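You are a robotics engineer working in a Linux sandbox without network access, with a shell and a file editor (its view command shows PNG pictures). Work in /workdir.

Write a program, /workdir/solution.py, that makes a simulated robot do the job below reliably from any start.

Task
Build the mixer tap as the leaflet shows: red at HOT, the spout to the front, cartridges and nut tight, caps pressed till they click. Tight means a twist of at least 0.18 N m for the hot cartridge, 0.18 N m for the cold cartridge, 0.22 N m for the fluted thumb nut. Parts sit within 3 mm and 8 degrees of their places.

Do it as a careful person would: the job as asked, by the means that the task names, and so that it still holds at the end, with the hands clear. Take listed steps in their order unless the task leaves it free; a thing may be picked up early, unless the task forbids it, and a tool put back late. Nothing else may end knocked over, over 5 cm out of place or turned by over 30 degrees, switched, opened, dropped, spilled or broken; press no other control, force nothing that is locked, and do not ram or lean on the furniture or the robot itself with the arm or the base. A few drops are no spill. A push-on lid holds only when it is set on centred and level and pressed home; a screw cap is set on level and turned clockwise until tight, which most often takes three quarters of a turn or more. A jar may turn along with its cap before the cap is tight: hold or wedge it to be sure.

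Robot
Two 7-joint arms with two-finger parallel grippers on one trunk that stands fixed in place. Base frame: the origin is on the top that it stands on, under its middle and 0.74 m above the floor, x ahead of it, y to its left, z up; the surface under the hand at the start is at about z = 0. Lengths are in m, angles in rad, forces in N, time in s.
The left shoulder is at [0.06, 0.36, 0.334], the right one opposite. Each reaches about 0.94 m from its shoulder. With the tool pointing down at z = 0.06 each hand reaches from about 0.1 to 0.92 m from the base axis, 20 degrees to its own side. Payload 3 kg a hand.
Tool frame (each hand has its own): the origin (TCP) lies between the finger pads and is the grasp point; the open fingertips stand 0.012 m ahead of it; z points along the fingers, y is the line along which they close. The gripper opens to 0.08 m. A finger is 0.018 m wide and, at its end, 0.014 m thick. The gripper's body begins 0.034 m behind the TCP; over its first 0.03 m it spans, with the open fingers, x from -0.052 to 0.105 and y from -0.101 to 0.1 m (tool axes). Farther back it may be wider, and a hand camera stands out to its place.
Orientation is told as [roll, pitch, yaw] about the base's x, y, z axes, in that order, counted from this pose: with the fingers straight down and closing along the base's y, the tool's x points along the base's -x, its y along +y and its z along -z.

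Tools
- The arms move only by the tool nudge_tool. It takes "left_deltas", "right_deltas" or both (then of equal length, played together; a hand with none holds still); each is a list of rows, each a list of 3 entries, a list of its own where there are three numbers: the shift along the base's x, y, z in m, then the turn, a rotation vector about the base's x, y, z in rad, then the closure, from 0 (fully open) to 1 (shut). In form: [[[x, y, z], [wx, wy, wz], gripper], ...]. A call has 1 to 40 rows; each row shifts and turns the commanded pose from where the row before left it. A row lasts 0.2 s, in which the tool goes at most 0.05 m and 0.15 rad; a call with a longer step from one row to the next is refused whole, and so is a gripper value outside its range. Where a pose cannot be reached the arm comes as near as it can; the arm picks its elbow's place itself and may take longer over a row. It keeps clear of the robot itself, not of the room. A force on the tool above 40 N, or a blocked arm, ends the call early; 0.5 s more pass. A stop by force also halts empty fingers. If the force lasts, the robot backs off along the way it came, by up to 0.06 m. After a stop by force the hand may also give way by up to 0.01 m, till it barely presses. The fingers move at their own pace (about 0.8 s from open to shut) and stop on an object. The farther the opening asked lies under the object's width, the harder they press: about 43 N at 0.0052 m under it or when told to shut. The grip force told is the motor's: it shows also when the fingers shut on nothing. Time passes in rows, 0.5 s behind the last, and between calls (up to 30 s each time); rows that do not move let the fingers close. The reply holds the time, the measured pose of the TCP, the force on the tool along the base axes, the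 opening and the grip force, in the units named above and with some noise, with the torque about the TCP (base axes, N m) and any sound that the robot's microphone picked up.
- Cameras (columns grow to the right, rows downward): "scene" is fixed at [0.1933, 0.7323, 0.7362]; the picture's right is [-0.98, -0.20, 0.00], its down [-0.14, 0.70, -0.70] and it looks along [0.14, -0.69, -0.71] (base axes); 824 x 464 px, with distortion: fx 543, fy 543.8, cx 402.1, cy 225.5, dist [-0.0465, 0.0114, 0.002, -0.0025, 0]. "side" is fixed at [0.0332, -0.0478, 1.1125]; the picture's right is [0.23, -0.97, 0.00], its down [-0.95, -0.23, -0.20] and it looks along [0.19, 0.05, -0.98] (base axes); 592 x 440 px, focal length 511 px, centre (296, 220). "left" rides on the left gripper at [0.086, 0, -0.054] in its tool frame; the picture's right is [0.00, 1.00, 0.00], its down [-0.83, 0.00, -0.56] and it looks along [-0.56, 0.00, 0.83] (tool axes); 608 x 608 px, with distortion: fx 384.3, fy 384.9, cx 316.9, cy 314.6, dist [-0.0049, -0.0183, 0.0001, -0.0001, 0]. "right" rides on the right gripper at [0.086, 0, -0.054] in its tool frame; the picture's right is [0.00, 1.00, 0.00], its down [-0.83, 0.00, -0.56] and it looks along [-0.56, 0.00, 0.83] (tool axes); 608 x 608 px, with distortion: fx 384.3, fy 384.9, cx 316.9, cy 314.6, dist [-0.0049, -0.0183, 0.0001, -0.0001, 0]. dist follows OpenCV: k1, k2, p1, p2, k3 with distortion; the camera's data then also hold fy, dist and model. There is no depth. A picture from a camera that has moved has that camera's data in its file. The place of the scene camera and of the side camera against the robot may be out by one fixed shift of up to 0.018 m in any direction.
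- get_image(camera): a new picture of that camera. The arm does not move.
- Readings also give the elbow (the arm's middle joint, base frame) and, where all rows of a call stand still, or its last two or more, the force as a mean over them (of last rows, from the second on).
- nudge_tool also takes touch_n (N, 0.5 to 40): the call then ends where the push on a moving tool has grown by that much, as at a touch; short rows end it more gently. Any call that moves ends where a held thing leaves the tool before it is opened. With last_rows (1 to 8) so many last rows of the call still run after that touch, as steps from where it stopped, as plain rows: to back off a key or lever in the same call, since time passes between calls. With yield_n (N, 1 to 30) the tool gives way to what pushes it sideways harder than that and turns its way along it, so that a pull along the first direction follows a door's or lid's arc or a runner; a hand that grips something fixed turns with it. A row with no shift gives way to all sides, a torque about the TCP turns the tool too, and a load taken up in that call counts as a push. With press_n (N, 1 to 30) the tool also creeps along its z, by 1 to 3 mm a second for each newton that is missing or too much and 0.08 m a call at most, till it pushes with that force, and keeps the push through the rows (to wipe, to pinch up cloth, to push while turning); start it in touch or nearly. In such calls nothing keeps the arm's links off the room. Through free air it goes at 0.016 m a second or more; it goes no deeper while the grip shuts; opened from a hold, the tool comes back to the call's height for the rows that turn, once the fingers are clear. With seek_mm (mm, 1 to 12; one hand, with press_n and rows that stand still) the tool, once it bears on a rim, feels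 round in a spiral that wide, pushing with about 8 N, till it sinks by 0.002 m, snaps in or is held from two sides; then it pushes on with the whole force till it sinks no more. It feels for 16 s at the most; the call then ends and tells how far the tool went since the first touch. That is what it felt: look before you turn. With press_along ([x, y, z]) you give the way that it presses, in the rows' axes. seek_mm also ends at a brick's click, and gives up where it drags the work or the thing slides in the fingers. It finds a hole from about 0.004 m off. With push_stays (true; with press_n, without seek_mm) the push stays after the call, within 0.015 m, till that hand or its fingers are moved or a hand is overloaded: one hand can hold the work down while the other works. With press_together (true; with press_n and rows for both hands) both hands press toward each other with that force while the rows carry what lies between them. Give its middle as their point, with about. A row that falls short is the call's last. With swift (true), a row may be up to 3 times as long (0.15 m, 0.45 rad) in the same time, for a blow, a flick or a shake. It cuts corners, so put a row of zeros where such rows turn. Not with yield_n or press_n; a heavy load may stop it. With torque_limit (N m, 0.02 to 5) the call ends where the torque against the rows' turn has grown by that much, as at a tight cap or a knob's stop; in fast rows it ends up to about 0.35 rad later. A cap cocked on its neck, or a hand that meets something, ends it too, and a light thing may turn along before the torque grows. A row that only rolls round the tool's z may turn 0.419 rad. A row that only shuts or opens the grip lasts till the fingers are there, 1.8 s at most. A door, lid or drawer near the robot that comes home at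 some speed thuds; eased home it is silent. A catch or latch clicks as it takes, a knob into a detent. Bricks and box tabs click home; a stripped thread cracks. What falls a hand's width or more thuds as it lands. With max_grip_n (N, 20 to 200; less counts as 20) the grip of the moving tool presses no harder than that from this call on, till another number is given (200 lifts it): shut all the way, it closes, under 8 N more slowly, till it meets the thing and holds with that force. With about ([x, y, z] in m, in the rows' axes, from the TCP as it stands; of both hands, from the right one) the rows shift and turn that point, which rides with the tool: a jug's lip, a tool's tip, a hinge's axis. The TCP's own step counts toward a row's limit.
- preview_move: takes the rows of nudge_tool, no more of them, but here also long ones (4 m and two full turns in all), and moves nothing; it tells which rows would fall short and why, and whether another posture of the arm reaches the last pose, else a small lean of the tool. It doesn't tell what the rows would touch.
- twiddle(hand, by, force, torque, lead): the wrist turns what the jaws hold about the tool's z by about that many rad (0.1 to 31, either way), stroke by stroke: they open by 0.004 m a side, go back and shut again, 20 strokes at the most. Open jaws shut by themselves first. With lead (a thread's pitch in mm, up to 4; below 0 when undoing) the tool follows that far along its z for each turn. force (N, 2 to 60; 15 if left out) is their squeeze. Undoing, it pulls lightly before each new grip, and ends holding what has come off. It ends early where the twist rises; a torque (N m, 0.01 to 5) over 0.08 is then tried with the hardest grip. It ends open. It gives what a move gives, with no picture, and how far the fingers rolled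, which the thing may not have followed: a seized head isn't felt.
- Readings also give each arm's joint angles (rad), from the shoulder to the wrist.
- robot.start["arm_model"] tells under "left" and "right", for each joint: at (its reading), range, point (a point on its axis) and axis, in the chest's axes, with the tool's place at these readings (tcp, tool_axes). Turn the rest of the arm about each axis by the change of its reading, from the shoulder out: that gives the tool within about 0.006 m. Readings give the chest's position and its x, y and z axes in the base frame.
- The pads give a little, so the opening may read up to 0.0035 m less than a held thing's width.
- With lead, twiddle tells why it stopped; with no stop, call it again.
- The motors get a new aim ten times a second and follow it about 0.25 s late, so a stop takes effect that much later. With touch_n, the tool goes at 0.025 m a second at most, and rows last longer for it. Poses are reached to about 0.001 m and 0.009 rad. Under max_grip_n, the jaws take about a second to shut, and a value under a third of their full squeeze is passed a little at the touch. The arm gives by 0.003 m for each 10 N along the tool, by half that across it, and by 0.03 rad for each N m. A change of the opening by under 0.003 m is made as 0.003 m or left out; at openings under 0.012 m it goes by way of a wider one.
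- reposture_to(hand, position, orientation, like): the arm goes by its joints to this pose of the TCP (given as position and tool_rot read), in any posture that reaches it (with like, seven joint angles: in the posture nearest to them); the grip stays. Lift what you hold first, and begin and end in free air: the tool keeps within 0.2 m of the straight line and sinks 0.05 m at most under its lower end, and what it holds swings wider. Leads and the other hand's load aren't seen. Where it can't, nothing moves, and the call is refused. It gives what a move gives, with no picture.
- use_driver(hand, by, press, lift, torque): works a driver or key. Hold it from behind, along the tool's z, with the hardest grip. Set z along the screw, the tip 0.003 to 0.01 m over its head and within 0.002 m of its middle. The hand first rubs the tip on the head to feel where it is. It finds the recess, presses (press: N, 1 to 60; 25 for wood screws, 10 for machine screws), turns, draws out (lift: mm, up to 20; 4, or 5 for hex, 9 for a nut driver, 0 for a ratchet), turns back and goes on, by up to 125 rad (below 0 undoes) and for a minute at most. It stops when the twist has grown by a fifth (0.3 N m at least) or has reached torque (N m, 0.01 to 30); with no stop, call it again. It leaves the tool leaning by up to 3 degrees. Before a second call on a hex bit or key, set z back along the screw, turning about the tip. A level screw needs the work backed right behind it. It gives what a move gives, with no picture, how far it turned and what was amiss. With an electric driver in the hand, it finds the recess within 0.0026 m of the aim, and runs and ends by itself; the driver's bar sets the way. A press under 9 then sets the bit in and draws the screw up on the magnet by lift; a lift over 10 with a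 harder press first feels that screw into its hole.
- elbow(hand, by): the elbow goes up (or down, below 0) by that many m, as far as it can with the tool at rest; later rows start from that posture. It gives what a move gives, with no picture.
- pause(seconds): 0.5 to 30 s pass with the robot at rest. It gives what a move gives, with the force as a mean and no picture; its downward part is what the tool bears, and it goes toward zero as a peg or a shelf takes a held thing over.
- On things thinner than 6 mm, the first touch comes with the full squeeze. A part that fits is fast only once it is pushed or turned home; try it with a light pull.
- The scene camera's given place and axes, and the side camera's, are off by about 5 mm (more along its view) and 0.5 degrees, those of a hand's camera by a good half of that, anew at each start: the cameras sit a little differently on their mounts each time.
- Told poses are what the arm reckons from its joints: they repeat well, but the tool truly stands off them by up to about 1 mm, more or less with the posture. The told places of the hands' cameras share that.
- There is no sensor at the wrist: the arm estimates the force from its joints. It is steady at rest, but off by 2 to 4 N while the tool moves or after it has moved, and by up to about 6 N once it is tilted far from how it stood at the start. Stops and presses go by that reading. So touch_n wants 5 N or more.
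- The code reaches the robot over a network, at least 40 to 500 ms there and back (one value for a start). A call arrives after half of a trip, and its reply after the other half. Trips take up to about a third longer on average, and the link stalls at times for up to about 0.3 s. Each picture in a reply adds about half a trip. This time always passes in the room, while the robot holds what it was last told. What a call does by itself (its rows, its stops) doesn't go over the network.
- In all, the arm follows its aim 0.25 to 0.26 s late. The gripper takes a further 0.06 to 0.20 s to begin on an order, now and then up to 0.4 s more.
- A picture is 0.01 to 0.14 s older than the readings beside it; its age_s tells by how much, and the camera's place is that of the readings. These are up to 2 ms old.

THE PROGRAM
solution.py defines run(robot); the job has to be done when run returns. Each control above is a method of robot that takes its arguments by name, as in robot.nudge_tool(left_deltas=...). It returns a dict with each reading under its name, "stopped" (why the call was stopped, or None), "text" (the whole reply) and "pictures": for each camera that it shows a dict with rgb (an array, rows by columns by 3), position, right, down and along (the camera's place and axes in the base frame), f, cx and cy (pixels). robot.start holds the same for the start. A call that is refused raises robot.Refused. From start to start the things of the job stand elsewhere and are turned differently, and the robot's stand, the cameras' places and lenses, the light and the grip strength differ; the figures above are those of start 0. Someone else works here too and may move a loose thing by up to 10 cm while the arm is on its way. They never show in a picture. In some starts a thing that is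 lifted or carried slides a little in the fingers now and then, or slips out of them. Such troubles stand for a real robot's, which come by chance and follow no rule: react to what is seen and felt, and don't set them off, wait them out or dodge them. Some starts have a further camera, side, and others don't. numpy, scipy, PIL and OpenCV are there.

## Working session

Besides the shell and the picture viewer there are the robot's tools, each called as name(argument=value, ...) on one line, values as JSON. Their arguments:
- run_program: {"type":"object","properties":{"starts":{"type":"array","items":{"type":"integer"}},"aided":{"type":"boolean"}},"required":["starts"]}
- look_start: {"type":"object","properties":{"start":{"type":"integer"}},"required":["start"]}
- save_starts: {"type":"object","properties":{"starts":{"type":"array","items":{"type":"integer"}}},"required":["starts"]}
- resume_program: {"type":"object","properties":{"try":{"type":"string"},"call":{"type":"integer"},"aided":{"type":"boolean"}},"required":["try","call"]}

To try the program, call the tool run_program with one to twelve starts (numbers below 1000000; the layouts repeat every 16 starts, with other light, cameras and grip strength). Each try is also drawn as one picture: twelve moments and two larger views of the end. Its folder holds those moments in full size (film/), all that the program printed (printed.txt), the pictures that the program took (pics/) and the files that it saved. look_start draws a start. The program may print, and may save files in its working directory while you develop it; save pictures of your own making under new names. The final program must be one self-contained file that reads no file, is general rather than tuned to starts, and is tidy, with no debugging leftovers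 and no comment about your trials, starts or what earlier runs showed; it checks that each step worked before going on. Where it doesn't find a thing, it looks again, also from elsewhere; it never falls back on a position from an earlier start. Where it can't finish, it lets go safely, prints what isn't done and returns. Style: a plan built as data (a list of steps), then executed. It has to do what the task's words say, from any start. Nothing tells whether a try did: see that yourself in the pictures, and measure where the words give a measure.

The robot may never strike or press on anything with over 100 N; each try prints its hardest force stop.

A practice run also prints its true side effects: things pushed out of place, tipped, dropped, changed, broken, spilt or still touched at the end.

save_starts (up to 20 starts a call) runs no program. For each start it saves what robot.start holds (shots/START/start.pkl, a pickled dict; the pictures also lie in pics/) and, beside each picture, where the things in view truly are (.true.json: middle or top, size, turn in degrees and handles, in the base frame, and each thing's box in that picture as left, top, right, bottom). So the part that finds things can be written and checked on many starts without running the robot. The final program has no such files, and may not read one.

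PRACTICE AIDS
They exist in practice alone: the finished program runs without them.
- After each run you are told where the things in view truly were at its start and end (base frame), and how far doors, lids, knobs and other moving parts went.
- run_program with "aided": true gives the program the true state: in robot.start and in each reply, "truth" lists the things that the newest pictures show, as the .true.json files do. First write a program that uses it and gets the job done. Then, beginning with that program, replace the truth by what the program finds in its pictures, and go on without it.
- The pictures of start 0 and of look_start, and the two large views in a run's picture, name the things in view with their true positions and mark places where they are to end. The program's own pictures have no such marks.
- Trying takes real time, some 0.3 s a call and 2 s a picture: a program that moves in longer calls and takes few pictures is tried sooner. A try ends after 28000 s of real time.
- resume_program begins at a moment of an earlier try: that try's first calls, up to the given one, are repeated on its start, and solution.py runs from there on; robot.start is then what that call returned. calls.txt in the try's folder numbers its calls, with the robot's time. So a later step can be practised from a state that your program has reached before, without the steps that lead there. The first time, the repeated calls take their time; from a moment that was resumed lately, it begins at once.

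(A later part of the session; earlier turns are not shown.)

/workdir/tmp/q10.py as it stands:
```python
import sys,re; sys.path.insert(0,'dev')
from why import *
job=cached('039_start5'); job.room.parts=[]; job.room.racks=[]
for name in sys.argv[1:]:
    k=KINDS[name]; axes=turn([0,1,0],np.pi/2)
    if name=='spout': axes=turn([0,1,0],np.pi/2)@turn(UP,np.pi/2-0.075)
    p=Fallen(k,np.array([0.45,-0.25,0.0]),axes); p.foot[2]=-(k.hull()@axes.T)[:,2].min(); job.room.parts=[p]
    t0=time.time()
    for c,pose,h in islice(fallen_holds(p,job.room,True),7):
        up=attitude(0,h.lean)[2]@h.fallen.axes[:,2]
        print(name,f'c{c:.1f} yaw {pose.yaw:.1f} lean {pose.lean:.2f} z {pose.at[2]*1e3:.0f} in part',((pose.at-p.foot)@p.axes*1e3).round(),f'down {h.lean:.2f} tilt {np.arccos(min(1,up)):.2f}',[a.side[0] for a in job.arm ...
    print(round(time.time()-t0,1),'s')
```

```bash
cd /workdir && cat src/60_grasp.py src/37_fallen.py
```

```text
# ---------------------------------------------------------------- choosing how to take and to set down

@dataclass(frozen=True)
class Hold:
    """How a part sits between the jaws."""
    kind: Kind
    foot: np.ndarray    # in the tool frame
    lean: float         # the lean of the tool at which the part is upright, or as nearly so as it can be set down
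    twist: float        # the part's yaw less the tool's
    across: float       # its size between the jaws
    surface: np.ndarray  # points on it, in the tool frame
    loose: bool = False  # only good for putting it aside
    fallen: Fallen = None  # a part that is not held upright, in the tool frame

    @property
    def tilt(self):
        """What the part keeps of its tilt when it is set down."""
        return self.fallen.moved(0, attitude(0, self.lean)).tilt if self.fallen else 0.0

    def pose(self, foot, yaw):
        """The pose of the tool that has the part upright at this place with this yaw."""
        return Pose(foot - attitude(yaw - self.twist, self.lean) @ self.foot, yaw - self.twist, self.lean)

    def foot_at(self, tcp, axes):
        return tcp + axes @ self.foot

    def openings(self):
        return [min(0.078, self.across + 2 * clear * MM) for clear in (10, 4)]

    def narrowest(self):
        return 0.6 * min(self.across, (self.kind.squashed or self.kind.width) * MM)

    def fits(self, width):
        """Whether the jaws are as far apart as they should be in this hold."""
        if self.loose:
            return self.narrowest() < width < self.across + 4 * MM
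        kind = self.kind
        return (kind.squashed or kind.width) - 3 < width / MM < kind.width + (4.5 if kind.flats else 3)


def upright_holds(part, loose):
    """The ways to take an upright part, each as a cost, a pose and a hold; those with the fingers straight down first."""
    kind = part.kind
    by_spokes, between_spokes = kind.limbs > 1 and loose, kind.limbs > 1 and not loose
    count = 4 if kind.limbs and not loose else kind.flats or (12 if kind.limbs == 1 else 24)
    across = 62 * MM if by_spokes else 2 * kind.radius * MM
    for lean in LEANS:
        sine, cosine = np.sin(lean), np.cos(lean)
        tips = max(kind.tips, 1.8 - part.foot[2] / MM)
        if kind.height < 6 and tips > kind.tips and 0 < lean < (np.inf if kind.squashed and not loose else 0.6):
            continue  # the fingertips' edges would slant up over so thin a ring, and their corners push a soft one aside
        if between_spokes and lean:
            if lean < 0.5:
                continue  # the fingertips would wedge on a spoke; leaned farther, their corners fit between two
            tips = 5.5
        foot = -MM * np.array([max(0, 12 * sine - 9 * cosine), 0, tips + 12 * cosine + 9 * sine]) @ attitude(0, lean)
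        for twist in (np.arange(count) + 0.5 * (kind.limbs and not by_spokes)) * 2 * np.pi / count:
            hold = Hold(kind, foot, lean, twist, across, kind.footprint(twist) @ attitude(0, lean) + foot, by_spokes)
            yield 2.5 * lean, hold.pose(part.foot, part.yaw), hold


def contact_points(part, jaws):
    """The points at which jaws that close along this line meet a part, and its size between them."""
    kind = part.kind
    points = np.vstack([MM * (radius * circle(48) + z * UP) for radius, low, high in (kind.drum, *kind.brass)
                        for z in np.linspace(low, high, 8)]) @ part.axes.T + part.foot
    along = points @ jaws
    touching = (along > along.max() - 0.5 * MM) | (along < along.min() + 0.5 * MM)
    return points[touching], 62 * MM if kind.limbs > 1 else np.ptp(along)


def set_down(part, pose, across, righting):
    """The hold in which a fallen part, taken at this pose, comes nearest to upright on the table."""
    held = part.moved(-pose.at @ pose.axes, pose.axes.T)
    surface, axes = held.foot + part.kind.hull() @ held.axes.T, held.axes
    hand = hand_surface(0.06, 0.022)
    best = None
    for lean in [pose.lean] + righting * list(np.arange(STEEP_LEANS[0], STEEP_LEANS[-1] + 0.01, 0.05)):
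        turned = attitude(0, lean)
        lowest = (surface @ turned[2]).min()
        tilt = np.arccos(np.clip(turned[2] @ axes[:, 2], -1, 1))
        fall = MM + lowest - (hand @ turned[2]).min()  # what it falls when the hand is as low as it goes
        if best is None or (tilt < best.tilt - 0.04 and fall < (0 if tilt > 1.2 else 3 * MM)):
            foot = point(turned @ held.middle, lowest) @ turned
            best = Hold(part.kind, foot, lean, bearing(turned @ axes[:, 0]), across, surface, True, held)
    return best


def fallen_grasp(part, room, yaw, lean):
    """The best place for the jaws on a fallen part at one attitude: its cost, the pose and the size between the jaws."""
    axes = attitude(yaw, lean)
    contacts, across = contact_points(part, axes[:, 1])
    hand = hand_surface(round(min(0.078, across + 0.008), 3), 0.012) @ axes.T
    places = part.middle + grid(span(0.024, 1.5 * MM), [0], span(0.024, 1.5 * MM)) @ axes.T
    x, _, z = np.moveaxis((contacts - places[:, None]) @ axes, -1, 0)
    covered = np.mean((abs(x) < 8 * MM) & (abs(z - MM) < 10 * MM), 1)
    costs = 2 * (1 - covered / covered.max()) + 20 * norm(places - part.middle - 3 * MM * part.axes[:, 2], axis=1)
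    possible = (covered > 0.25 * covered.max()) & (places[:, 2] + hand[:, 2].min() > 1.2 * MM)
    order = np.flatnonzero(possible)[np.argsort(costs[possible])]
    for some in np.split(order, range(12, len(order), 12)) if len(order) else ():
        gaps = room.gap(hand + places[some, None])
        if gaps.max() > MM:
            costs = costs[some] + np.where(gaps > MM, np.clip(1 - gaps / (4 * MM), 0, 1), np.inf)
            return costs.min(), Pose(places[some[costs.argmin()]], yaw, lean), across
    return None


def fallen_holds(part, room, righting):
    """The ways to take a fallen part, the best first: across its axis, so that leaning the hand rights it; or anyhow."""
    steps = np.arange(0, 24, (3 if np.sin(part.tilt) < 0.2 else 12) if righting else 1)
    attitudes = grid(bearing(part.axes[:, 2]) + steps * np.pi / 12, STEEP_LEANS if righting else LEANS)
    gripped = part.nozzle() if righting and part.kind.nozzle and part.tilt > 0.8 else part
    found = []
    for cost, pose, across in filter(None, (fallen_grasp(gripped, room, *some) for some in attitudes)):
        hold = set_down(part, pose, across, righting)
        if not righting or hold.tilt < (1.73 if part.tilt > 2 else part.kind.steady):  # from upside down it takes two turns
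            cost += 8 * max(0, hold.tilt - 0.05) if righting else 20 + 50 * across
            found.append((cost + 0.5 * abs(pose.lean) + 0.3 * abs(hold.lean), pose, hold))
    return sorted(found, key=lambda entry: entry[0])


def passed_round(part):
    """What the open jaws need not be checked against, since they pass round it."""
    return [] if part.kind.limbs or isinstance(part, Fallen) else [part]


@dataclass(frozen=True)
class Approach:
    """A way down to a pose: the arm, the pose, the place in free air from which it comes, and the jaws' opening."""
    arm: Arm
    pose: Pose
    gate: Pose
    opening: float
    joints: np.ndarray
    cost: float


def approach(arm, pose, openings, without=(), above=0.0):
    """The way straight down to a pose from at least that far above it, or None where there is none."""
    if hand_at(pose, openings[0])[:, 2].min() < 0.8 * MM:
        return None
    for penalty, opening in enumerate(openings):
        gap = arm.room.gap(hand_at(pose, opening), without)
        if gap > 3 * MM:
            break
    joints, strain = arm.posture(pose) if gap > 0.8 * MM else (None, 0)
    if joints is None:
        return None
    resting = arm.other.resting_joints()
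    robot_gap = arm.gaps(joints, resting)[1]
    if robot_gap < -0.01 or arm.gap_of_wrist(joints) < 0:
        return None
    for out, behind in ((0, arm), (0.04, arm), (0.04, arm.other), (0.08, arm), (0.08, arm.other)):
        gate = pose.level(max(TRAVEL_HEIGHT, pose.at[2] + above)).moved(point(out * heading(behind.bearing_to(pose.at)), 0))
        high, high_strain = arm.posture(gate)
        if high is not None and abs(high - joints).max() < 1 and min(arm.gaps(high, resting)) > 0.018:
            tight = np.clip(1 - gap / 0.006, 0, 1) + 3 * np.clip(1 - robot_gap / 0.03, 0, 2)
            return Approach(arm, pose, gate, opening, joints, (strain + high_strain) / 2 + tight + 0.3 * penalty + 10 * out)
    return None


@dataclass(frozen=True)
class Goal:
    """Where a part is to go. Heights are those of its foot."""
    spot: Callable      # its place on the table or the board, as a given arm finds it
    entry: float        # the top of what it has to pass over
    caught: float       # the highest at which it may be let go
    home: float
    yaws: np.ndarray
    push: float = 0     # the force that it needs to stay

    def foot(self, arm, z):
        return point(self.spot(arm), z)


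def cheapest(approaches, extra):
    """The approach with the least cost, with an extra cost added to each; or None."""
    return min(filter(None, approaches), key=lambda way: way.cost + extra(way), default=None)


def delivery(arm, hold, goal, refused):
    """The best way to bring a held part to its goal, as low as the hand can go; or None."""
    for z in np.linspace(goal.home, goal.caught - 0.7 * MM, 4):
        poses = [hold.pose(goal.foot(arm, z), yaw) for yaw in goal.yaws]
        best = cheapest((approach(arm, pose, hold.openings()[1:], above=goal.entry + 0.025 - z)
                         for pose in poses if not like_any(arm, pose, refused)),
                        lambda way: 0.1 * abs(way.joints[6] - arm.read('joint angles')[6]))
        if best:
            return replace(best, cost=best.cost + 0.3 * (z - goal.home) / (goal.caught - goal.home))
    return None


def like_any(arm, pose, refused):
    return any(old.arm is arm and norm(old.pose.at - pose.at) < 0.02 and abs(old.pose.lean - pose.lean) < 0.1
               and abs(wrap(old.pose.yaw - pose.yaw)) < 0.4 for old in refused)


def righting_test(arms, hold):
    """A function that tells whether a held part, laid down at a place with a yaw, stands there or can be righted."""
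    if hold.tilt < hold.kind.steady:
        return lambda foot, yaw: True
    room = arms[0].room
    origin = point(room.board.xy - [0.15, 0], 0)
    laid = hold.pose(origin, 0)
    part = hold.fallen.moved(laid.at, laid.axes)
    holds = fallen_holds(part, replace(room, board=None, parts=[part], racks=[], fitted={}), True)[:3]

    def test(foot, yaw):
        ways = (approach(arm, Pose(foot + turn(UP, yaw) @ (pose.at - origin), pose.yaw + yaw, pose.lean), again.openings())
                for _, pose, again in holds for arm in arms)
        return any(way and way.cost < 1.5 for way in ways)
    return test


def choose_grasp(arms, part, goal, refused):
    """The best approach and hold by which a part can be taken and, if there is a goal, brought to it."""
    @lru_cache(None)
    def delivery_cost(arm, lean, twist):
        found = delivery(arm, replace(hold, twist=twist), goal, refused)
        return found.cost if found else np.inf

    best, least = (None, None), np.inf
    period = part.kind.limbs and 2 * np.pi / part.kind.limbs
    if isinstance(part, Fallen):
        holds = (entry for righting in (True, False) for entry in fallen_holds(part, arms[0].room, righting))
    else:
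        holds = upright_holds(part, loose=goal is None)
    for own_cost, pose, hold in takewhile(lambda entry: entry[0] < least, holds):
        for switching, arm in enumerate(arms):
            cost = own_cost + 0.4 * switching
            if cost < least and not like_any(arm, pose, refused):
                found = approach(arm, pose, hold.openings(), passed_round(part))
                if found and cost + found.cost < least:
                    twist = round(wrap(hold.twist, period), 3) if period else 0
                    cost += found.cost + (delivery_cost(arm, hold.lean, twist) if goal else 0)
                    if cost < least:
                        best, least = (found, hold), cost
    return best


# ---------------------------------------------------------------- parts that lie anyhow

@dataclass(eq=False)
class Fallen:
    """A part that does not stand on the table as it should."""
    kind: Kind
    foot: np.ndarray
    axes: np.ndarray
    score: float = 0.0

    @property
    def middle(self):
        return self.foot + self.axes @ self.kind.middle

    @property
    def tilt(self):
        return np.arccos(np.clip(self.axes[2, 2], -1, 1))

    def settled(self):
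        """The same as an ordinary part, if it does stand on the table."""
        stands = self.tilt < 0.01 and self.foot[2] < 3 * MM
        return Part(self.kind, point(self.foot, 0), bearing(self.axes[:, 0])) if stands else self

    def moved(self, shift, rotation):
        return replace(self, foot=shift + rotation @ self.foot, axes=rotation @ self.axes)

    def on_edge(self):
        """A flat round part as it stands when it is let go nearly on its edge; None for any other."""
        kind = self.kind
        if kind.limbs or kind.height > kind.radius or abs(self.tilt - np.pi / 2) > 0.19:
            return None
        axes = turn(UP, bearing(self.axes[:, 2])) @ turn([0, 1, 0], np.pi / 2)
        return Fallen(kind, point(self.middle, kind.drum[0] * MM) - axes @ kind.middle, axes)

    def nozzle(self):
        """The nozzle of a spout, as a part of its own."""
        distance, height, radius = self.kind.nozzle[0]
        return Fallen(replace(self.kind, drum=(radius, 0, 2 * height)), self.foot + distance * MM * self.axes[:, 0], self.axes)

    def posts(self):
        kind = self.kind
        posts = [post(at, radius, at[2] + radius) for at, radius in zip(self.foot + kind.balls()[0] @ self.axes.T, kind.balls()[1])]
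        for radius, low, high in np.multiply((kind.drum, *kind.brass), MM):
            ends = self.foot + np.outer([low, high], self.axes[:, 2])
            flat = radius * np.sin(self.tilt)
            inward = min(flat, (high - low) / 2) * self.axes[:, 2]
            posts.append(post(ends[0] + inward, radius, ends[:, 2].max() + flat, ends[1] - inward))
        return posts


def drum_outline(drum, feet, axes, origin):
    """For many poses of a drum, points round its outline as seen from the origin, and the outward way at each.

    A radius below 0 stands for a hole.
    """
    radius, low, high = np.multiply(drum, MM, dtype=np.float32)
    axis = axes[:, None, :, 2]
    middle = feet[:, None] + axis * (low + high) / 2
    sight = unit(middle - origin)
    side = unit(np.cross(axis, sight) + 1e-6)
    up, deep = np.cross(sight, side), np.cross(axis, side)
    facing = dot(axis, sight)
    cosine, sine = heading(np.r_[(np.arange(12) + 0.5) * np.pi / 6, 0, 0, np.pi, np.pi]).T[:, :, None].astype(np.float32)
    ends = np.r_[np.sign(sine[:12, 0]), -0.5, 0.5, -0.5, 0.5][:, None].astype(np.float32) * np.sign(dot(axis, up))
    points = middle + radius * (cosine * side + sine * np.sign(facing) * deep) + ends * axis * (high - low) / 2
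    return points, unit((abs(facing) + 0.01) * cosine * side + sine * up)


def limb_outline(kind, feet, axes, origin):
    """The same for the limbs of a part."""
    core, along = kind.limb_points(0, 0)
    radius = norm(kind.limb_points(1, 0)[0] - core, axis=1)[::2, None].astype(np.float32)
    core, along = (v[::2].astype(np.float32) @ axes.swapaxes(1, 2) for v in (core, along))
    aside = unit(np.cross(along, core + feet[:, None] - origin))
    return feet[:, None] + np.hstack([core + radius * aside, core - radius * aside]), np.hstack([aside, -aside])


def outlines(kind, feet, axes, origin):
    """The outlines of the pieces of a part, each with its tint."""
    origin = origin.astype(np.float32)
    drums = [kind.drum] + [(-kind.hole, *kind.drum[1:])] * bool(kind.hole)
    found = [(kind.tint, *drum_outline(drum, feet, axes, origin)) for drum in drums]
    found += [(golden, *drum_outline(drum, feet, axes, origin)) for drum in kind.brass[::2]]
    return found + ([(kind.tint, *limb_outline(kind, feet, axes, origin))] if kind.limbs else [])


def colour_fit(views, kind, feet, axes, blur):
    """For many poses of a part, how well its colours stand out along its outline, from -1 to 1."""
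    total, weight = 0, 0
    for view in views:
        for tint, points, outward in outlines(kind, feet, axes, view.origin):
            on, off = (view.project(points + side * blur * outward) for side in (-1, 1))
            seen = sample(view.unhidden, (on + off) / 2)
            total += np.sum(seen * contrast(kind, *(sample(view.tinted(tint), pixels) for pixels in (on, off))), 1)
            weight += np.sum(0.6 * seen + 0.4, 1)
    return total / weight


def rim_fit(views, kind, feet, axes):
    """For many poses of a part, how sharply the edges show that it turns to the camera, from 0 to 1."""
    rims = [(*rim, 1) for rim in kind.rims] + [(*rim, -1) for rim in kind.under or [(r, kind.height - h) for r, h in kind.rims]]
    ring = circle(20)
    radii, heights, ends = np.repeat(rims, len(ring), 0).T[..., None]
    ring, back = np.tile(ring, (len(rims), 1)), axes.swapaxes(1, 2)
    on_rims, radial = feet[:, None] + MM * (radii * ring + heights * UP) @ back, ring @ back
    total, weight = 0, 0
    for view in views:
        toward = unit(view.origin - on_rims)
        shown = (ends * dot(toward, back[:, None, 2]) > 0.15) | ((radii > 0.92 * kind.drum[0]) & (dot(toward, radial) > 0))
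        edges = [(on_rims, np.cross(back[:, None, 2], radial), shown[..., 0])]
        edges += [(points, np.cross(outward, toward[:, :1]), 1) for _, points, outward in outlines(kind, feet, axes, view.origin)]
        for points, ways, shown in edges:
            across, along, seen = edge_slopes(view, points, ways)
            sharp = np.clip(across - along, 0, None)
            total += np.sum(shown * seen * sharp / (sharp + 0.03), 1)
            weight += np.sum(shown * (0.6 * seen + 0.4), 1)
    return total / (weight + 10)


def fittest(middles, axes, scores, count, crowd, shift, spin):
    """The numbers of the best poses that differ by so much, with no more than a crowd of them at one place."""
    order, best = np.argsort(-scores), []
    while len(best) < count and len(order):
        best.append(order[0])
        apart = norm(middles[order] - middles[order[0]], axis=1)
        turned = np.sum(axes[order] * axes[order[0]], (1, 2)) < 1 + 2 * np.cos(spin)
        crowded = np.sum(norm(middles[best] - middles[order[0]], axis=1) < 0.02) >= crowd
        order = order[apart > 0.02 if crowded else (apart > shift) | turned]
    return best


def evolve(score, middles, axes, rounds, places, random):
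    """Poses ever nearer to those that score best at some places: in each round the best breed others round them."""
    for parents, children, shift, spin in rounds:
        scores = np.concatenate([score(middles[i:i + 2000], axes[i:i + 2000]) for i in range(0, len(middles), 2000)])
        best = fittest(middles, axes, scores, parents, parents / places, 2 * shift, 2 * spin)
        sizes = np.sqrt(np.arange(children) / children)[:, None]
        middles = np.vstack(middles[best, None] + shift * sizes * random.normal(size=(len(best), children, 3)))
        spins = Rotation.from_rotvec(np.vstack(spin * sizes * random.normal(size=(len(best), children, 3))))
        axes = spins.as_matrix() @ np.repeat(axes[best], children, 0)
        middles, axes = middles.astype(np.float32), axes.astype(np.float32)
    return middles, axes, scores[best]
```

```bash
cd /workdir && cat src/00_head.py src/30_parts.py | head -220; OMP_NUM_THREADS=1 python tmp/q10.py spout
```

```text
"""Builds the mixer tap on its board, part by part, in the leaflet's order."""
import re
from collections import Counter
from contextlib import suppress
from copy import copy
from dataclasses import dataclass, field, replace
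from functools import cached_property, lru_cache
from itertools import chain, islice, product, takewhile
from typing import Callable

import cv2
import numpy as np
from numpy.linalg import norm
from scipy.ndimage import maximum_filter
from scipy.optimize import least_squares
from scipy.spatial.transform import Rotation

MM = 0.001
UP = np.array([0.0, 0.0, 1.0])
FINGERS_DOWN = np.diag([-1.0, 1.0, -1.0])

# The robot
JOINT_MARGINS = np.array([0.3, 0.3, 0.3, 0.15, 0.3, 0.2, 0.4])
LINK_RADIUS = 0.065
FULL_OPENING = 0.08
FINGERTIPS = 0.012  # how far they stand ahead of the grasp point
CAMERA_AT = np.array([0.086, 0.0, -0.054])
CAMERA_ALONG = np.array([-0.5625, 0.0, 0.8268])
TRAVEL_HEIGHT = 0.16
LOOK_HEIGHT = 0.055
CARRY_GAP = 0.012
NEAR_FALL, FAR_FALL = 0.06, 0.22  # how far from where it fell a part is looked for
LEANS = (0, 0.2, 0.35, 0.5, 0.65, 0.8, 0.92)
STEEP_LEANS = (-0.55, -0.45, -0.35, -0.2, *LEANS, 1.05, 1.15)
STRAIGHT_DOWN = (0.5, 0.35, 0.65, 0.8, 0.2, 0.95)  # leans of the hand for looking, the best first
SLANTING = (0.05, 0.2, 0.35, 0.5)

# The board, in its own frame: x away from the robot, y toward HOT
LABEL_AT = (-39 * MM, 78 * MM, 14.1 * MM)
LABEL_HALF = (6.95 * MM, 21.93 * MM)
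SEATS = {'hot': (0.0, 78 * MM), 'cold': (0.0, -78 * MM), 'middle': (0.0, 0.0)}
SEAT_PROFILES = {'hot': ((15, 45.4), (10.8, 50.4)), 'cold': ((15, 45.4), (10.8, 50.4)),
                 'middle': ((17, 40), (8.8, 82), (4, 93.6))}  # radius and top of each step, in mm
BOARD_STRIPS = ((-38, -123.5, -38, 123.5, 11, 14), (44, -123.5, 44, 123.5, 11, 14), (3, -89.5, 3, 89.5, 45, 14),
                (-38, -123.5, 44, -123.5, 11, 14), (-38, 123.5, 44, 123.5, 11, 14), (0, -84, 0, 84, 30, 24),
                (-18, 0, -18, 102, 12, 24), (18, 0, 18, 102, 12, 24))  # two ends, radius and top, in mm
BOARD_HALF = (55 * MM, 136 * MM)
RACK_TOP = 16 * MM
LEAFLET_SLOPE = np.radians(60)
LEAFLET_TOP = 0.275


class Trouble(Exception):
    """A step did not go as it should; it may be tried again."""
    weight = 1  # how many of the step's tries it uses up


class OutOfReach(Trouble):
    """An arm cannot make a move as it was planned."""
    weight = 0.25


class Dropped(Trouble):
    """A part has left the hand."""


class Unseated(Trouble):
    """The part that the step before has set on a seat has to be set there anew."""


# ---------------------------------------------------------------- the parts

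@dataclass(frozen=True, eq=False)
class Kind:
    """A kind of part. Lengths are in mm, heights count from its foot, and limbs run along its x."""
    name: str
    count: int
    radius: float
    height: float
    tint: Callable      # the colour in which it stands out
    drum: tuple         # radius, lower and upper end of its body in that colour
    face: float         # the height of its upper face
    bands: tuple        # pairs of radii: one on the face, one off it
    rims: tuple         # radius and height of its sharp round edges, as seen from above
    under: tuple        # the same from below; none where both ends are alike
    tips: float         # the height to which the fingertips come down on it
    width: float        # what the jaws read on it
    racked: float = 0   # the height of its foot where it comes on a rack
    brass: tuple = ()   # further drums, of brass
    hole: float = 0     # the radius of the hole through a thin ring
    limbs: int = 0      # how many stand out round it, evenly spaced
    limb: tuple = ()    # distance, height and radius along one of them
    nozzle: tuple = ()  # the same for what hangs from its end
    flats: int = 0      # how many flats it has for the jaws
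    squashed: float = 0  # what the jaws read on a soft ring with nothing inside it
    grip: float = 200   # the hardest that it may be gripped, in N
    steady: float = 0.5  # the tilt from which it settles upright when it is let go

    @property
    def middle(self):
        return UP * (self.drum[1] + self.drum[2]) / 2 * MM

    def limb_points(self, aside, lift):
        """Points along every limb, moved by these shares of its radius, and the way that each limb runs."""
        path = np.array(self.limb, float)
        along = np.linspace(path[0, 0], path[-1, 0], 24 // self.limbs)
        height, radius = (np.interp(along, path[:, 0], path[:, i]) for i in (1, 2))
        points = np.c_[along, aside * radius, height + lift * radius] * MM
        ways = np.gradient(points, axis=0)
        turns = turn(UP, np.arange(self.limbs) * 2 * np.pi / self.limbs)
        return [np.vstack(v @ turns.swapaxes(1, 2)) for v in (points, ways / norm(ways, axis=1)[:, None])]

    def footprint(self, yaw):
        """Points round the ground that it covers."""
        points = [np.zeros(3), self.radius * MM * circle(10)]
        if self.limbs:
            points.append(self.limb_points(0, 0)[0][2::3] * [1.2, 1.2, 0])
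        return np.vstack(points) @ turn(UP, yaw).T

    def balls(self):
        """The middles and radii of balls that make up its limbs."""
        found = [[x, 0, z, radius] for x, z, radius in self.nozzle] * np.full((1, 4), MM) if self.nozzle else np.zeros((0, 4))
        if self.limbs:
            core, side = (self.limb_points(aside, 0)[0][1::2] for aside in (0, 1))
            found = np.vstack([found, np.c_[core, norm(side - core, axis=1)]])
        return found[:, :3], found[:, 3]

    @lru_cache(None)
    def hull(self, share=1.0):
        """Points all round its outside, or round this share of its thickness."""
        rims = [MM * (share * radius * circle(12) + end * UP) for radius, *ends in (self.drum, *self.brass) for end in ends]
        return np.vstack(rims + [at + share * radius * np.r_[np.eye(3), -np.eye(3)] for at, radius in zip(*self.balls())])


def cartridge(name, tint):
    return Kind(name, 1, 14.5, 56.5, tint, (12, 21, 30.2), 30, ((8.5, 18),), ((4, 55.4), (12, 30.2)), ((7, 0),), 14, 24,
                racked=6, brass=((13, 10, 21), (7, 0, 10), (4, 30, 56)), flats=6, steady=0.16)


def cap(name, tint):
    return Kind(name, 1, 11, 12, tint, (11, 0, 10), 10, ((8, 14.5), (1, 14.5)), ((11, 10),), ((11, 0), (4.2, 0)), 0, 20.7)


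KINDS = {kind.name: kind for kind in (
    Kind('spout', 1, 18, 32, pale, (18, 0, 31), 31.5, ((13, 6), (15.5, 21)), ((9.4, 30.6), (18, 30.6), (10.6, 32)),
         ((18, 0), (9.4, 0)), 22, 35.2, limbs=1, limb=((22, 14.5, 7.5), (45, 17, 7.5), (72, 36, 7.5), (95, 38, 7.5)),
         nozzle=((108, 10, 9.5), (107, 30, 8)), steady=0.33),
    Kind('handle', 2, 15, 14, pale, (13.6, 0, 13), 13, ((10.5, 5.5),), ((8, 13), (13.6, 12), (12, 14)), (),
         0, 27.6, limbs=4, limb=((16.5, 7, 3.7), (20.5, 7, 3.7), (23.5, 7, 5), (26, 7, 5))),
    cartridge('hot cartridge', red),
    cartridge('cold cartridge', blue),
    Kind('flange', 2, 26, 10, pale, (25.5, 0, 9.5), 9.5, ((18, 13), (22, 27.5)), ((15.6, 9.7), (24.6, 9.2)),
         ((15.6, 0), (26, 0)), 0, 50.3),
    Kind('slip ring', 2, 17, 5, pale, (17, 0, 5), 5, ((12.5, 6), (14.5, 20)), ((9.4, 4.4), (17, 4.8)), (), 0, 32.5,
         racked=24, hole=9.4),
    Kind('seal', 2, 15.2, 5.5, dark, (14.8, 2, 3.5), 4, ((13.3, 5.5), (13.3, 18.5)), ((15.2, 2.5), (11.6, 3.6)), (), 0.5, 28.6,
         racked=24, hole=11.6, squashed=13.5, grip=20),
    Kind('bell', 2, 20.5, 43, pale, (20, 0, 41), 42, ((7.5, 2), (14.5, 22)), ((4.8, 43), (19.2, 40), (16, 43)),
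         ((20.5, 0), (18, 0)), 29, 39.5),
    Kind('bush', 2, 7.5, 12.5, pale, (7.5, 0, 12.5), 12, ((6, 2), (6, 10.5)), ((4.4, 12), (7.5, 12)), (), 0, 14.1),
    cap('red cap', red),
    cap('blue cap', blue),
    Kind('nut', 1, 17, 20.5, pale, (16.5, 0, 16), 15, ((11, 20), (2, 20)), ((16.5, 13.5), (12.8, 17.5)), ((17, 0), (4.5, 0)),
         5, 33))}


@dataclass(eq=False)
class Part:
    kind: Kind
    foot: np.ndarray
    yaw: float = 0.0
    score: float = 0.0

    def posts(self):
        kind, z = self.kind, self.foot[2]
        if kind.flats:
            return [post(self.foot, kind.radius * MM, z + kind.face * MM), post(self.foot, 4.5 * MM, z + kind.height * MM)]
        posts = [post(self.foot, kind.radius * MM, z + kind.height * MM)]
        for i in range(kind.limbs):
            way = MM * heading(self.yaw + i * 2 * np.pi / kind.limbs)
            for (start, _, _), (end, height, radius) in zip(kind.limb, kind.limb[1:]):
                end += 15 * (end > 90)
                posts.append(post(self.foot[:2] + start * way, radius * MM, z + (height + radius) * MM,
                                  self.foot[:2] + end * way))
        return posts


@dataclass(eq=False)
class Rack:
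    xy: np.ndarray
    yaw: float

    def posts(self):
        along, across = heading(self.yaw), heading(self.yaw + np.pi / 2)
        posts = [post(self.xy + aside * across - 0.068 * along, 0.009, RACK_TOP, self.xy + aside * across + 0.068 * along)
                 for aside in (-0.016, 0, 0.016)]
        return posts + [post(self.xy + end * along, 0.0125, 0.024) for end in (-0.054, 0.054)]

    def holds(self, xy):
        return min(norm(self.xy + place * heading(self.yaw) - xy[:2]) for place in (-0.054, 0, 0.054)) < 0.012


# ---------------------------------------------------------------- finding things

def steepness(view, points):
    """The weight of a view at these points: the more, the more steeply it looks down on them."""
    rays = points - view.origin.astype(points.dtype)
    return (rays[..., 2] ** 2 / np.sum(rays ** 2, -1)) ** 3


def contrast(kind, on, off):
    """How well points on a part stand out from points off it, from -1 to 1."""
    return np.clip((on - off) / (0.3 if kind.tint is red else 0.15), -1, 1)


def face_map(views, area, kind, foot):
    """For each place in the area, how much it looks like this kind's face; and whether any view shows it."""
    z, (rows, columns) = foot + kind.face * MM, area.xy.shape[:2]
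    margin = int(np.max(kind.bands) * MM / area.step) + 1
    ways = heading(np.arange(16) * np.pi / 8 + 0.1) * MM / area.step
0.4 s
```

```bash
cd /workdir && cat src/70_job.py
```

```text
# ---------------------------------------------------------------- the job

class Job:
    """The two arms, the room, and the things that the steps are made of."""

    def __init__(self, robot):
        self.link = Link(robot)
        left, right = (robot.start[f'{side}_position'][1] for side in ('left', 'right'))
        self.room = Room((min(right - 0.12, -0.5), max(left + 0.12, 0.5)), np.array([[0.5, -1.0], [0.5, 1.0]]))
        self.arms = [Arm(self.link, self.room, side) for side in ('left', 'right')][::1 if left + right > 0 else -1]
        self.arms[0].other, self.arms[1].other = self.arms[::-1]
        self.room.shoulders = [arm.chain.shoulder for arm in self.arms]
        self.refused = []
        self.last_fall = None

    def use(self, arm):
        """Makes this the working arm, with the other out of its way."""
        self.arms = [arm, arm.other]
        arm.other.rest()
        return arm

    # -- finding

    def find_board(self):
        between = np.mean([self.link.robot.start[f'{arm.side}_position'][1] for arm in self.arms])
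        for aside, yaw in grid([0, 0.2, -0.2], [0, 0.8]):
            target = np.array([0.34, between + aside, 0])
            for arm in self.arms:
                for view in arm.look_at(target, 0.44, yaw):
                    board = spot_board(view, target)
                    if board:
                        return board
        raise Trouble('the board does not show')

    def calibrate(self, arm):
        """Learns how an arm's camera sits, and where that arm finds the board."""
        board, views = self.room.board, []
        for along, distance, yaw, leans in (
                (0, 0.32, 0, (0.6, 0.45, 0.75, 0.3)), (0.05, 0.24, -1.4, (0, 0.15, 0.3)),
                (-0.06, 0.24, -0.5, (0.6, 0.45, 0.75, 0.3)), (0.06, 0.24, 0.5, (0, 0.15, 0.3, 0.5)),
                (-0.05, 0.24, 1.5, (0.2, 0, 0.4)), (0, 0.24, 2.7, (0, 0.2))):
            tag(self, 'cal')
            views += arm.look_at(board.place([LABEL_AT[0], along, LABEL_AT[2]]), distance, yaw, leans)
        arm.mount, arm.board = fit_mount_and_board(views, board)
        self.room.board = arm.board
        note(self, 'mount', arm.side, arm.mount, (arm.board.xy, arm.board.yaw))

    def look_over(self, targets, distance, yaw=0.0, leans=STRAIGHT_DOWN):
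        """Views of points on the table, each from the nearer arm if it can."""
        views, waiting = [], dict(enumerate(targets))
        for arm, nearer_only in zip(self.arms + self.arms[:1], (True, False, False)):
            if arm.board is None:
                self.calibrate(self.use(arm))
            tag(self, 'tile')
            for key, at in list(waiting.items()):
                if not nearer_only or norm(at - arm.chain.shoulder) <= norm(at - arm.other.chain.shoulder):
                    for view in self.use(arm).look_at(at, distance, yaw, leans):
                        views.append(view)
                        del waiting[key]
        return views

    def look_round(self, target, distance, first):
        """Views of a point from three sides, the first at one of these leans."""
        sides = ((0, first), (1.8, SLANTING), (-1.8, SLANTING))
        return [view for yaw, leans in sides for view in self.look_over([target], distance, yaw, leans)]

    def loose(self):
        """How many parts of each kind are still to be fitted."""
        fitted = [part.kind for part in self.room.fitted.values()]
        return {kind: kind.count - fitted.count(kind) for kind in KINDS.values() if fitted.count(kind) < kind.count}

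    def missing(self):
        return [kind for kind, count in self.loose().items() if len(self.room.of_kind(kind)) < count]

    def survey(self, shift=0.0, yaw=0.0):
        middle = self.room.board.xy[1]
        targets = [np.array([x, middle + y + shift, 0]) for y in (-0.39, -0.13, 0.13, 0.39) for x in (0.2, 0.5)]
        views = self.look_over(targets, 0.38, yaw)
        leaflet = None if self.room.racks else find_leaflet(views, self.room.board)
        if leaflet is not None:
            self.room.leaflet = leaflet
        self.room.take_stock(views, Area([0.33, middle], (0.36, 0.66), 1.5 * MM), self.loose())
        return views

    def sift(self, views, near, reach):
        """Looks in some views for the missing parts, however they may lie, and measures its finds from close by."""
        room = self.room
        for kind in self.missing():
            ground = Ground(room, near, reach)
            guesses = [guess for guess in locate(room.discounted(views, kind, 0.5), kind, ground)
                       if all(norm((guess.middle - known.foot)[:2]) > 7 * MM for known in room.parts)]
            for guess in (guess for guess in guesses[:3] if guess.score > 0.7 * guesses[0].score > 0):
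                close = self.look_round(guess.middle, 0.22, SLANTING)
                if len(close) > 1:
                    part = inspect(room.discounted(close, kind, 0.9), guess, ground)
                    part.score = pose_score(room.discounted(close, kind, 0.5), kind, ground, 0.6, True)(
                        part.middle[None], part.axes[None])[0]
                    note(self, 'sift', kind.name, guess.score, part.score, part.middle, np.degrees(part.tilt), part.foot, part.axes)
                    if part.score > (0.72 if kind.height > 30 else 0.8):
                        room.parts.append(part.settled())
                        break
                    part.score -= 0.07 * np.log(np.max(reach) / NEAR_FALL)  # a wide search turns up more likenesses
                    room.doubtful.append(part)

    def search_round(self, near, upright):
        """Looks for what is missing round a place, where it may be taken to stand upright or not."""
        target = point(near, 0)
        if upright:
            views = self.look_over([target], 0.36, 0.6) + self.look_over([target], 0.3, -0.6)
            self.room.take_stock(views, Area(near[:2], 0.24, 1.5 * MM), self.loose())
        if self.missing():
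            views = self.look_round(target, 0.34, STRAIGHT_DOWN)
            for reach in (FAR_FALL, NEAR_FALL):
                self.sift(views, near, reach)

    def search(self):
        """Looks for what is missing over the whole table, from new sides."""
        for shift, yaw in ((0.06, 0.6), (-0.06, -0.6)):
            if self.missing():
                self.sift(self.survey(shift, yaw), [0.33, self.room.board.xy[1]], (0.36, 0.66))

    def find(self, kind):
        """The loose parts of a kind. Where one is missing it is looked for, and at worst the best guess is taken."""
        room = self.room
        if kind in self.missing():
            self.search()
        if kind in self.missing():
            guesses = [part for part in room.doubtful if part.kind is kind and part.score > 0.45]
            room.parts += sorted(guesses, key=lambda part: part.score)[-1:]
            room.mirages = [part for part in room.mirages if isinstance(part, Fallen)]
        room.doubtful.clear()
        if not room.of_kind(kind):
            raise Trouble(f'no {kind.name} is to be seen')
        return room.of_kind(kind)

    # -- taking

    def come_down(self, way):
        """Goes to an approach's gate, and makes sure that the arm reaches its pose from there."""
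        arm = self.use(way.arm)
        self.refused.append(way)
        arm.travel(way.gate)
        if not arm.can_glide(way.pose.level(min(way.gate.at[2], way.pose.at[2] + LOOK_HEIGHT)), way.pose):
            raise OutOfReach(f'the {arm.side} arm cannot reach down there')
        self.refused.pop()
        arm.way = way

    def lose(self, part, why):
        """Forgets where a part was taken to be, so that it is looked for again."""
        self.room.parts.remove(part)
        if isinstance(part, Fallen):
            self.room.fell_near = part.middle
        else:
            self.room.lost_near = part.foot
        raise Trouble(why)

    def look_closely(self, arm, part, hold):
        """Measures an upright part from just over it, and returns the pose at which to take it."""
        tag(self, 'pre ' + part.kind.name)
        view = arm.look()
        seen = refine(view, refine(view, part, 0.008), 1.5 * MM, 0, 0.15)
        note(self, 'pre', part.kind.name, part.foot, part.yaw, seen.foot, seen.yaw, seen.score, face_shows(view, seen))
        if face_shows(view, seen) < 0.3:
            self.room.mirages.append(part)
            self.lose(part, f'the {part.kind.name} is not where it was')
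        part.foot, part.yaw = seen.foot, seen.yaw
        pose = hold.pose(part.foot, part.yaw)
        if self.room.gap(hand_at(pose, arm.opening), passed_round(part)) < 0:
            raise Trouble(f'the {part.kind.name} lies otherwise than it seemed')
        return pose

    def take(self, part, way, hold):
        """Closes the jaws on a part as planned."""
        arm, kind, upright = way.arm, part.kind, isinstance(part, Part)
        self.use(arm).set_opening(way.opening)
        self.come_down(way)
        arm.feel(way.pose.moved(LOOK_HEIGHT * UP), 8, 0.02)
        pose = self.look_closely(arm, part, hold) if upright else way.pose
        self.refused.append(way)
        arm.glide(pose.moved(0.03 * UP + max(0, kind.height * MM - pose.at[2] + part.foot[2]) * UP * 0.5), 0.02)
        if not self.reach(arm, pose):
            self.lose(part, f'the hand met something on its way down to the {kind.name}')
        arm.set_opening(0.0, kind.grip)
        if not hold.fits(arm.read('width')) or arm.read('grip_force') < 8:
            self.room.mirages += [] if upright or arm.read('width') > hold.narrowest() else [part]
            arm.set_opening(way.opening)
            self.lose(part, f'the jaws did not close on the {kind.name} as they should')
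        self.refused.pop()
        self.room.parts.remove(part)
        self.room.mirages = [other for other in self.room.mirages if other.kind is not kind]
        foot = (part.foot - arm.read('position')) @ arm.measured_axes() * [1, 0, 1]
        arm.hold = replace(hold, foot=foot) if upright else hold
        return arm

    @staticmethod
    def reach(arm, pose):
        """Goes gently down to a pose. False where something stops the hand above it."""
        return any(arm.feel(pose, step=step) or arm.read('position')[2] < pose.at[2] + 2 * MM for step in (4 * MM, 2 * MM))

    # -- setting down

    def deliver(self, arm, goal):
        """Sets the held part at its goal and lets go. Returns the part as it then stands."""
        hold, name, home = arm.hold, arm.hold.kind.name, goal.foot(arm, goal.home)
        if hold.kind.squashed and arm.read('width') < (hold.kind.width - 2) * MM:  # it drops home as it springs round
            goal = replace(goal, home=goal.entry + MM, caught=goal.entry + 4 * MM)
        way = delivery(arm, hold, goal, self.refused)
        if way is None:
            raise Trouble(f'the {arm.side} hand cannot bring the {name} to its place')
        low = hold.foot_at(way.pose.at, way.pose.axes)[2]
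        over = way.pose.moved((goal.entry + 6 * MM - low) * UP)
        tag(self, 'carry ' + name)
        if not arm.carry(over, way.pose):
            note(self, 'high', name)
            arm.leave()
            self.come_down(way)
            arm.glide(over, 0.02)
        arm.way = way
        tag(self, 'insert ' + name)
        self.insert(arm, way.pose, goal)
        height = arm.foot_height()
        note(self, 'in', name, height, low)
        if height > goal.caught and goal.entry > goal.home and arm.feel(arm.pose.moved(5 * MM * UP), 8, MM):
            raise Trouble(f'the {name} did not go onto its place')
        part = hold.fallen.moved(arm.pose.at, arm.axes) if hold.fallen else Part(hold.kind, home, way.pose.yaw + hold.twist)
        arm.hold = None
        arm.set_opening(way.opening)
        arm.glide(arm.pose.level(max(way.pose.at[2] + 0.04, goal.entry + 0.03)), 0.02)
        return part

    @staticmethod
    def insert(arm, pose, goal):
        """Lowers the held part to a pose, and feels for the way where it catches on a rim."""
        low = arm.hold.foot_at(pose.at, pose.axes)[2]
        arm.feel(pose.moved(-0.5 * MM * UP), step=2 * MM)
        if goal.push:
            arm.feel(pose.moved(-4.5 * MM * UP), goal.push, 1.5 * MM)
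        elif arm.foot_height() > low + 2 * MM:
            arm.feel(pose.moved(-0.5 * MM * UP), 9, 1.5 * MM)
        if arm.foot_height() > min(goal.caught, low + 3 * MM) and goal.entry > goal.home:
            arm.nudge([arm.row()] * 3, press_n=10, seek_mm=4, press_along=[0, 0, -1])
            arm.take_measured_pose()
            if arm.foot_height() > low + MM:
                arm.feel(arm.pose.moved((low - arm.foot_height()) * UP), max(9, goal.push), 1.5 * MM)

    def put_aside(self, arm, spared=()):
        """Stands the held part on the bare table, off some spared ground and easy to take again, and looks at it there."""
        kind, loose, room = arm.hold.kind, arm.hold.loose, self.room
        home = max(0.0, MM - hand_at(arm.hold.pose(np.zeros(3), 0), arm.hold.openings()[1])[:, 2].min())
        area = Area([0.41, room.board.xy[1]], (0.21, 0.54), 0.03)
        feet = area.points(0.0)[room.open_table(area)].astype(float)
        own, other = (norm(feet[:, :2] - one.chain.shoulder[:2], axis=1) for one in (arm, arm.other))
        feet = feet[(own > 0.3) & (own < 0.7) & (other > 0.25)]
        free = np.minimum(gap_to_posts(feet[:, None], [*room.posts(), *spared]), room.gap_to_furniture(feet[:, None]) - 0.02)
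        handy = np.minimum(free, 0.11) - 0.1 * norm(feet - arm.pose.level(0).at, axis=1)
        for suits, foot in product((righting_test(self.arms, arm.hold), None), feet[np.argsort(-handy)[:60]]):
            covered = {yaw: foot + kind.footprint(yaw) for yaw in np.arange(18) * np.pi / 9}
            yaws = [yaw for yaw, points in covered.items() if min(room.gap(points), gap_to_posts(points, spared)) > 0.02]
            goal = Goal(lambda _: foot[:2], home, home + 6 * MM, home, [yaw for yaw in yaws if not suits or suits(foot, yaw)])
            if delivery(arm, arm.hold, goal, self.refused):
                part = self.deliver(arm, goal)
                arm.leave()
                if isinstance(part, Fallen) and part.on_edge():  # a picture would not tell which face is its top
                    room.parts.append(part.on_edge())
                else:
                    self.search_round(foot, upright=not loose)
                return
        raise Trouble('there is no free place on the table')

    def make_room(self, part):
        """Puts aside a neighbour that keeps the hands from a part."""
        def way_without(*others):
            room.parts = [one for one in everything if one not in others]
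            way, _ = choose_grasp(self.arms, part, None, self.refused)
            room.parts = everything
            return way

        room, everything = self.room, self.room.parts
        near = [other for other in everything if other is not part and gap_to_posts(part.foot[None], other.posts()) < 0.16]
        freed = way_without(*near)
        if freed:
            near.sort(key=lambda other: gap_to_posts(hand_at(freed.pose, freed.opening), other.posts()))
            for other in chain(filter(way_without, near), near):
                way, hold = choose_grasp(self.arms, other, None, self.refused)
                if way:
                    return self.put_aside(self.take(other, way, hold), [post(part.foot, 0.14, 1.0)])
        why = f'no hand can get at the {part.kind.name}'
        if not self.refused:
            room.mirages.append(part)
            self.lose(part, why)
        self.refused.clear()
        raise Trouble(why)

    def fetch(self, kind, goal):
        """The arm that holds a part of this kind so that it can bring it to the goal."""
        for _ in range(6):
            parts = sorted(self.find(kind), key=lambda part: norm(part.foot[:2] - goal.spot(self.arms[0])))
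            fallen = [(None, part) for part in parts if isinstance(part, Fallen)]
            for wanted, part in chain(fallen, product((goal, None), (part for part in parts if isinstance(part, Part)))):
                way, hold = choose_grasp(self.arms, part, wanted, self.refused)
                if way:
                    note(self, 'plan', kind.name, way.arm.side, way.pose, way.opening, way.cost, wanted is None)
                    arm = self.take(part, way, hold)
                    if wanted:
                        return arm
                    self.put_aside(arm)
                    break
            else:
                self.make_room(parts[0])
        for part in self.room.of_kind(kind):
            if isinstance(part, Fallen):
                self.room.mirages.append(part)
                self.lose(part, f'what looks like the {kind.name} does not come to stand')
        raise Trouble(f'no hand can bring the {kind.name} to its place')

    # -- working on the tap

    def topmost(self):
        return list(self.room.fitted.values())[-1]

    def unseat(self, why):
        """Counts the part that was fitted last as loose again, where it stands."""
        self.room.parts.append(self.room.fitted.popitem()[1])
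        raise Unseated(why)

    def stand_over(self, spot, yaws, opening, around, extra=lambda way: 0):
        """Brings a hand, fingers straight down, to over a spot (as its arm finds it) where it works on some parts."""
        ways = [approach(arm, Pose(spot(arm), yaw), [opening], around) for arm in self.arms for yaw in yaws]
        way = cheapest((way for way in ways if way and not like_any(way.arm, way.pose, self.refused)),
                       lambda way: extra(way) + 0.3 * (way.arm is not self.arms[0]))
        if way is None:
            self.refused.clear()
            raise Trouble('no hand reaches the place')
        self.use(way.arm).set_opening(opening)
        self.come_down(way)
        return way

    def pinch(self, spot, yaw, opening, around, grip=200):
        """Shuts and opens the jaws at a spot, which centres what is between them. False where they don't come down."""
        way = self.stand_over(spot, [yaw, yaw + np.pi], opening, around)
        arm = way.arm
        arm.glide(way.pose.moved(0.03 * UP), 0.02)
        down = self.reach(arm, way.pose)
        if down:
            arm.set_opening(0.0, grip)
            note(self, 'pinch', arm.read('width'))
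            arm.set_opening(float(arm.read('width')) + 0.015)
        arm.glide(way.pose.moved(0.045 * UP), 0.02)
        return down

    def touch_top(self, seat, highest, lowest, opening):
        """The height at which the fingertips meet something on a seat; None where they meet nothing."""
        way = self.stand_over(lambda arm: point(arm.board.seat(seat), lowest + FINGERTIPS),
                              self.room.board.yaw + np.arange(8) * np.pi / 4, opening, self.stack(seat))
        arm = way.arm
        arm.feel(way.pose.level(highest + FINGERTIPS), 8, 0.02)
        arm.feel(way.pose.moved(-2 * MM * UP), 9, 2 * MM)
        height = arm.read('position')[2] - FINGERTIPS
        arm.glide(arm.pose.moved(0.04 * UP), 0.02)
        return height if height > lowest else None

    def fallen_home(self, kind, seat, goal):
        """A part that has slipped over a seat and is found to have fallen onto it as it should, or None."""
        room, xy = self.room, self.room.board.seat(seat)
        near, self.last_fall = self.last_fall, None
        there = [part for part in room.of_kind(kind) if isinstance(part, Fallen) and norm(part.foot[:2] - xy) < 5 * MM]
        if near is None or norm(near[:2] - xy) > 0.04 or not (there or kind in self.missing()):
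            return None
        room.parts = [part for part in room.parts if part not in there]
        top = (kind.face if kind.flats else kind.height) * MM
        seated = Part(kind, goal.foot(self.arms[0], goal.home), goal.yaws[0])
        if goal.entry > goal.home + top + 0.04:  # too deep beside the post for the fingertips
            return seated if ring_sits(self.look_round(seated.foot, 0.22, SLANTING), seated.foot) else None
        inside = max([radius + 2.5 for radius, end in SEAT_PROFILES[seat] if end * MM > goal.home + top - 2 * MM] + [6.5])
        height = self.touch_top(seat, goal.entry + top + 0.013, goal.home + top - 3 * MM, 2 * inside * MM)
        note(self, 'felt', kind.name, height and height - top)
        if height and height - top < (goal.caught + MM if goal.push else goal.home + 2.5 * MM):
            return seated
        self.arms[0].leave()
        room.parts += there or ([Part(kind, goal.foot(self.arms[0], height - top), goal.yaws[0])] if height else [])
        return None

    def stack(self, seat):
        return [part for (where, _), part in self.room.fitted.items() if where == seat]

    # -- after a trouble

    def recover(self):
        """Brings the working hand up empty, with what it held put aside, and looks for what was lost."""
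        arm = self.arms[0]
        if arm.hold:
            self.put_aside(arm)
        if arm.read('grip_force') > 8 and arm.read('width') > 0.5 * MM:  # what has slid may still hang in the jaws
            arm.set_opening(min(FULL_OPENING, float(arm.read('width')) + 0.015))
        arm.leave()
        fell, lost = self.room.fell_near, self.room.lost_near
        self.room.fell_near = self.room.lost_near = None
        if fell is not None:
            self.last_fall = fell
            self.search_round(fell, upright=False)
        if lost is not None:
            self.search_round(lost, upright=True)

    def finish(self):
        """Lets go of what is still held, on whatever is under it, and takes the hands away."""
        for arm in self.arms:
            with suppress(Trouble):
                if arm.hold:
                    arm.feel(arm.pose.moved(-arm.foot_height() * UP), step=5 * MM)
                    opening, arm.hold = arm.hold.openings()[1], None
                    arm.set_opening(opening)
            arm.hold = None
            with suppress(Trouble):
                arm.leave()
                arm.rest()
```

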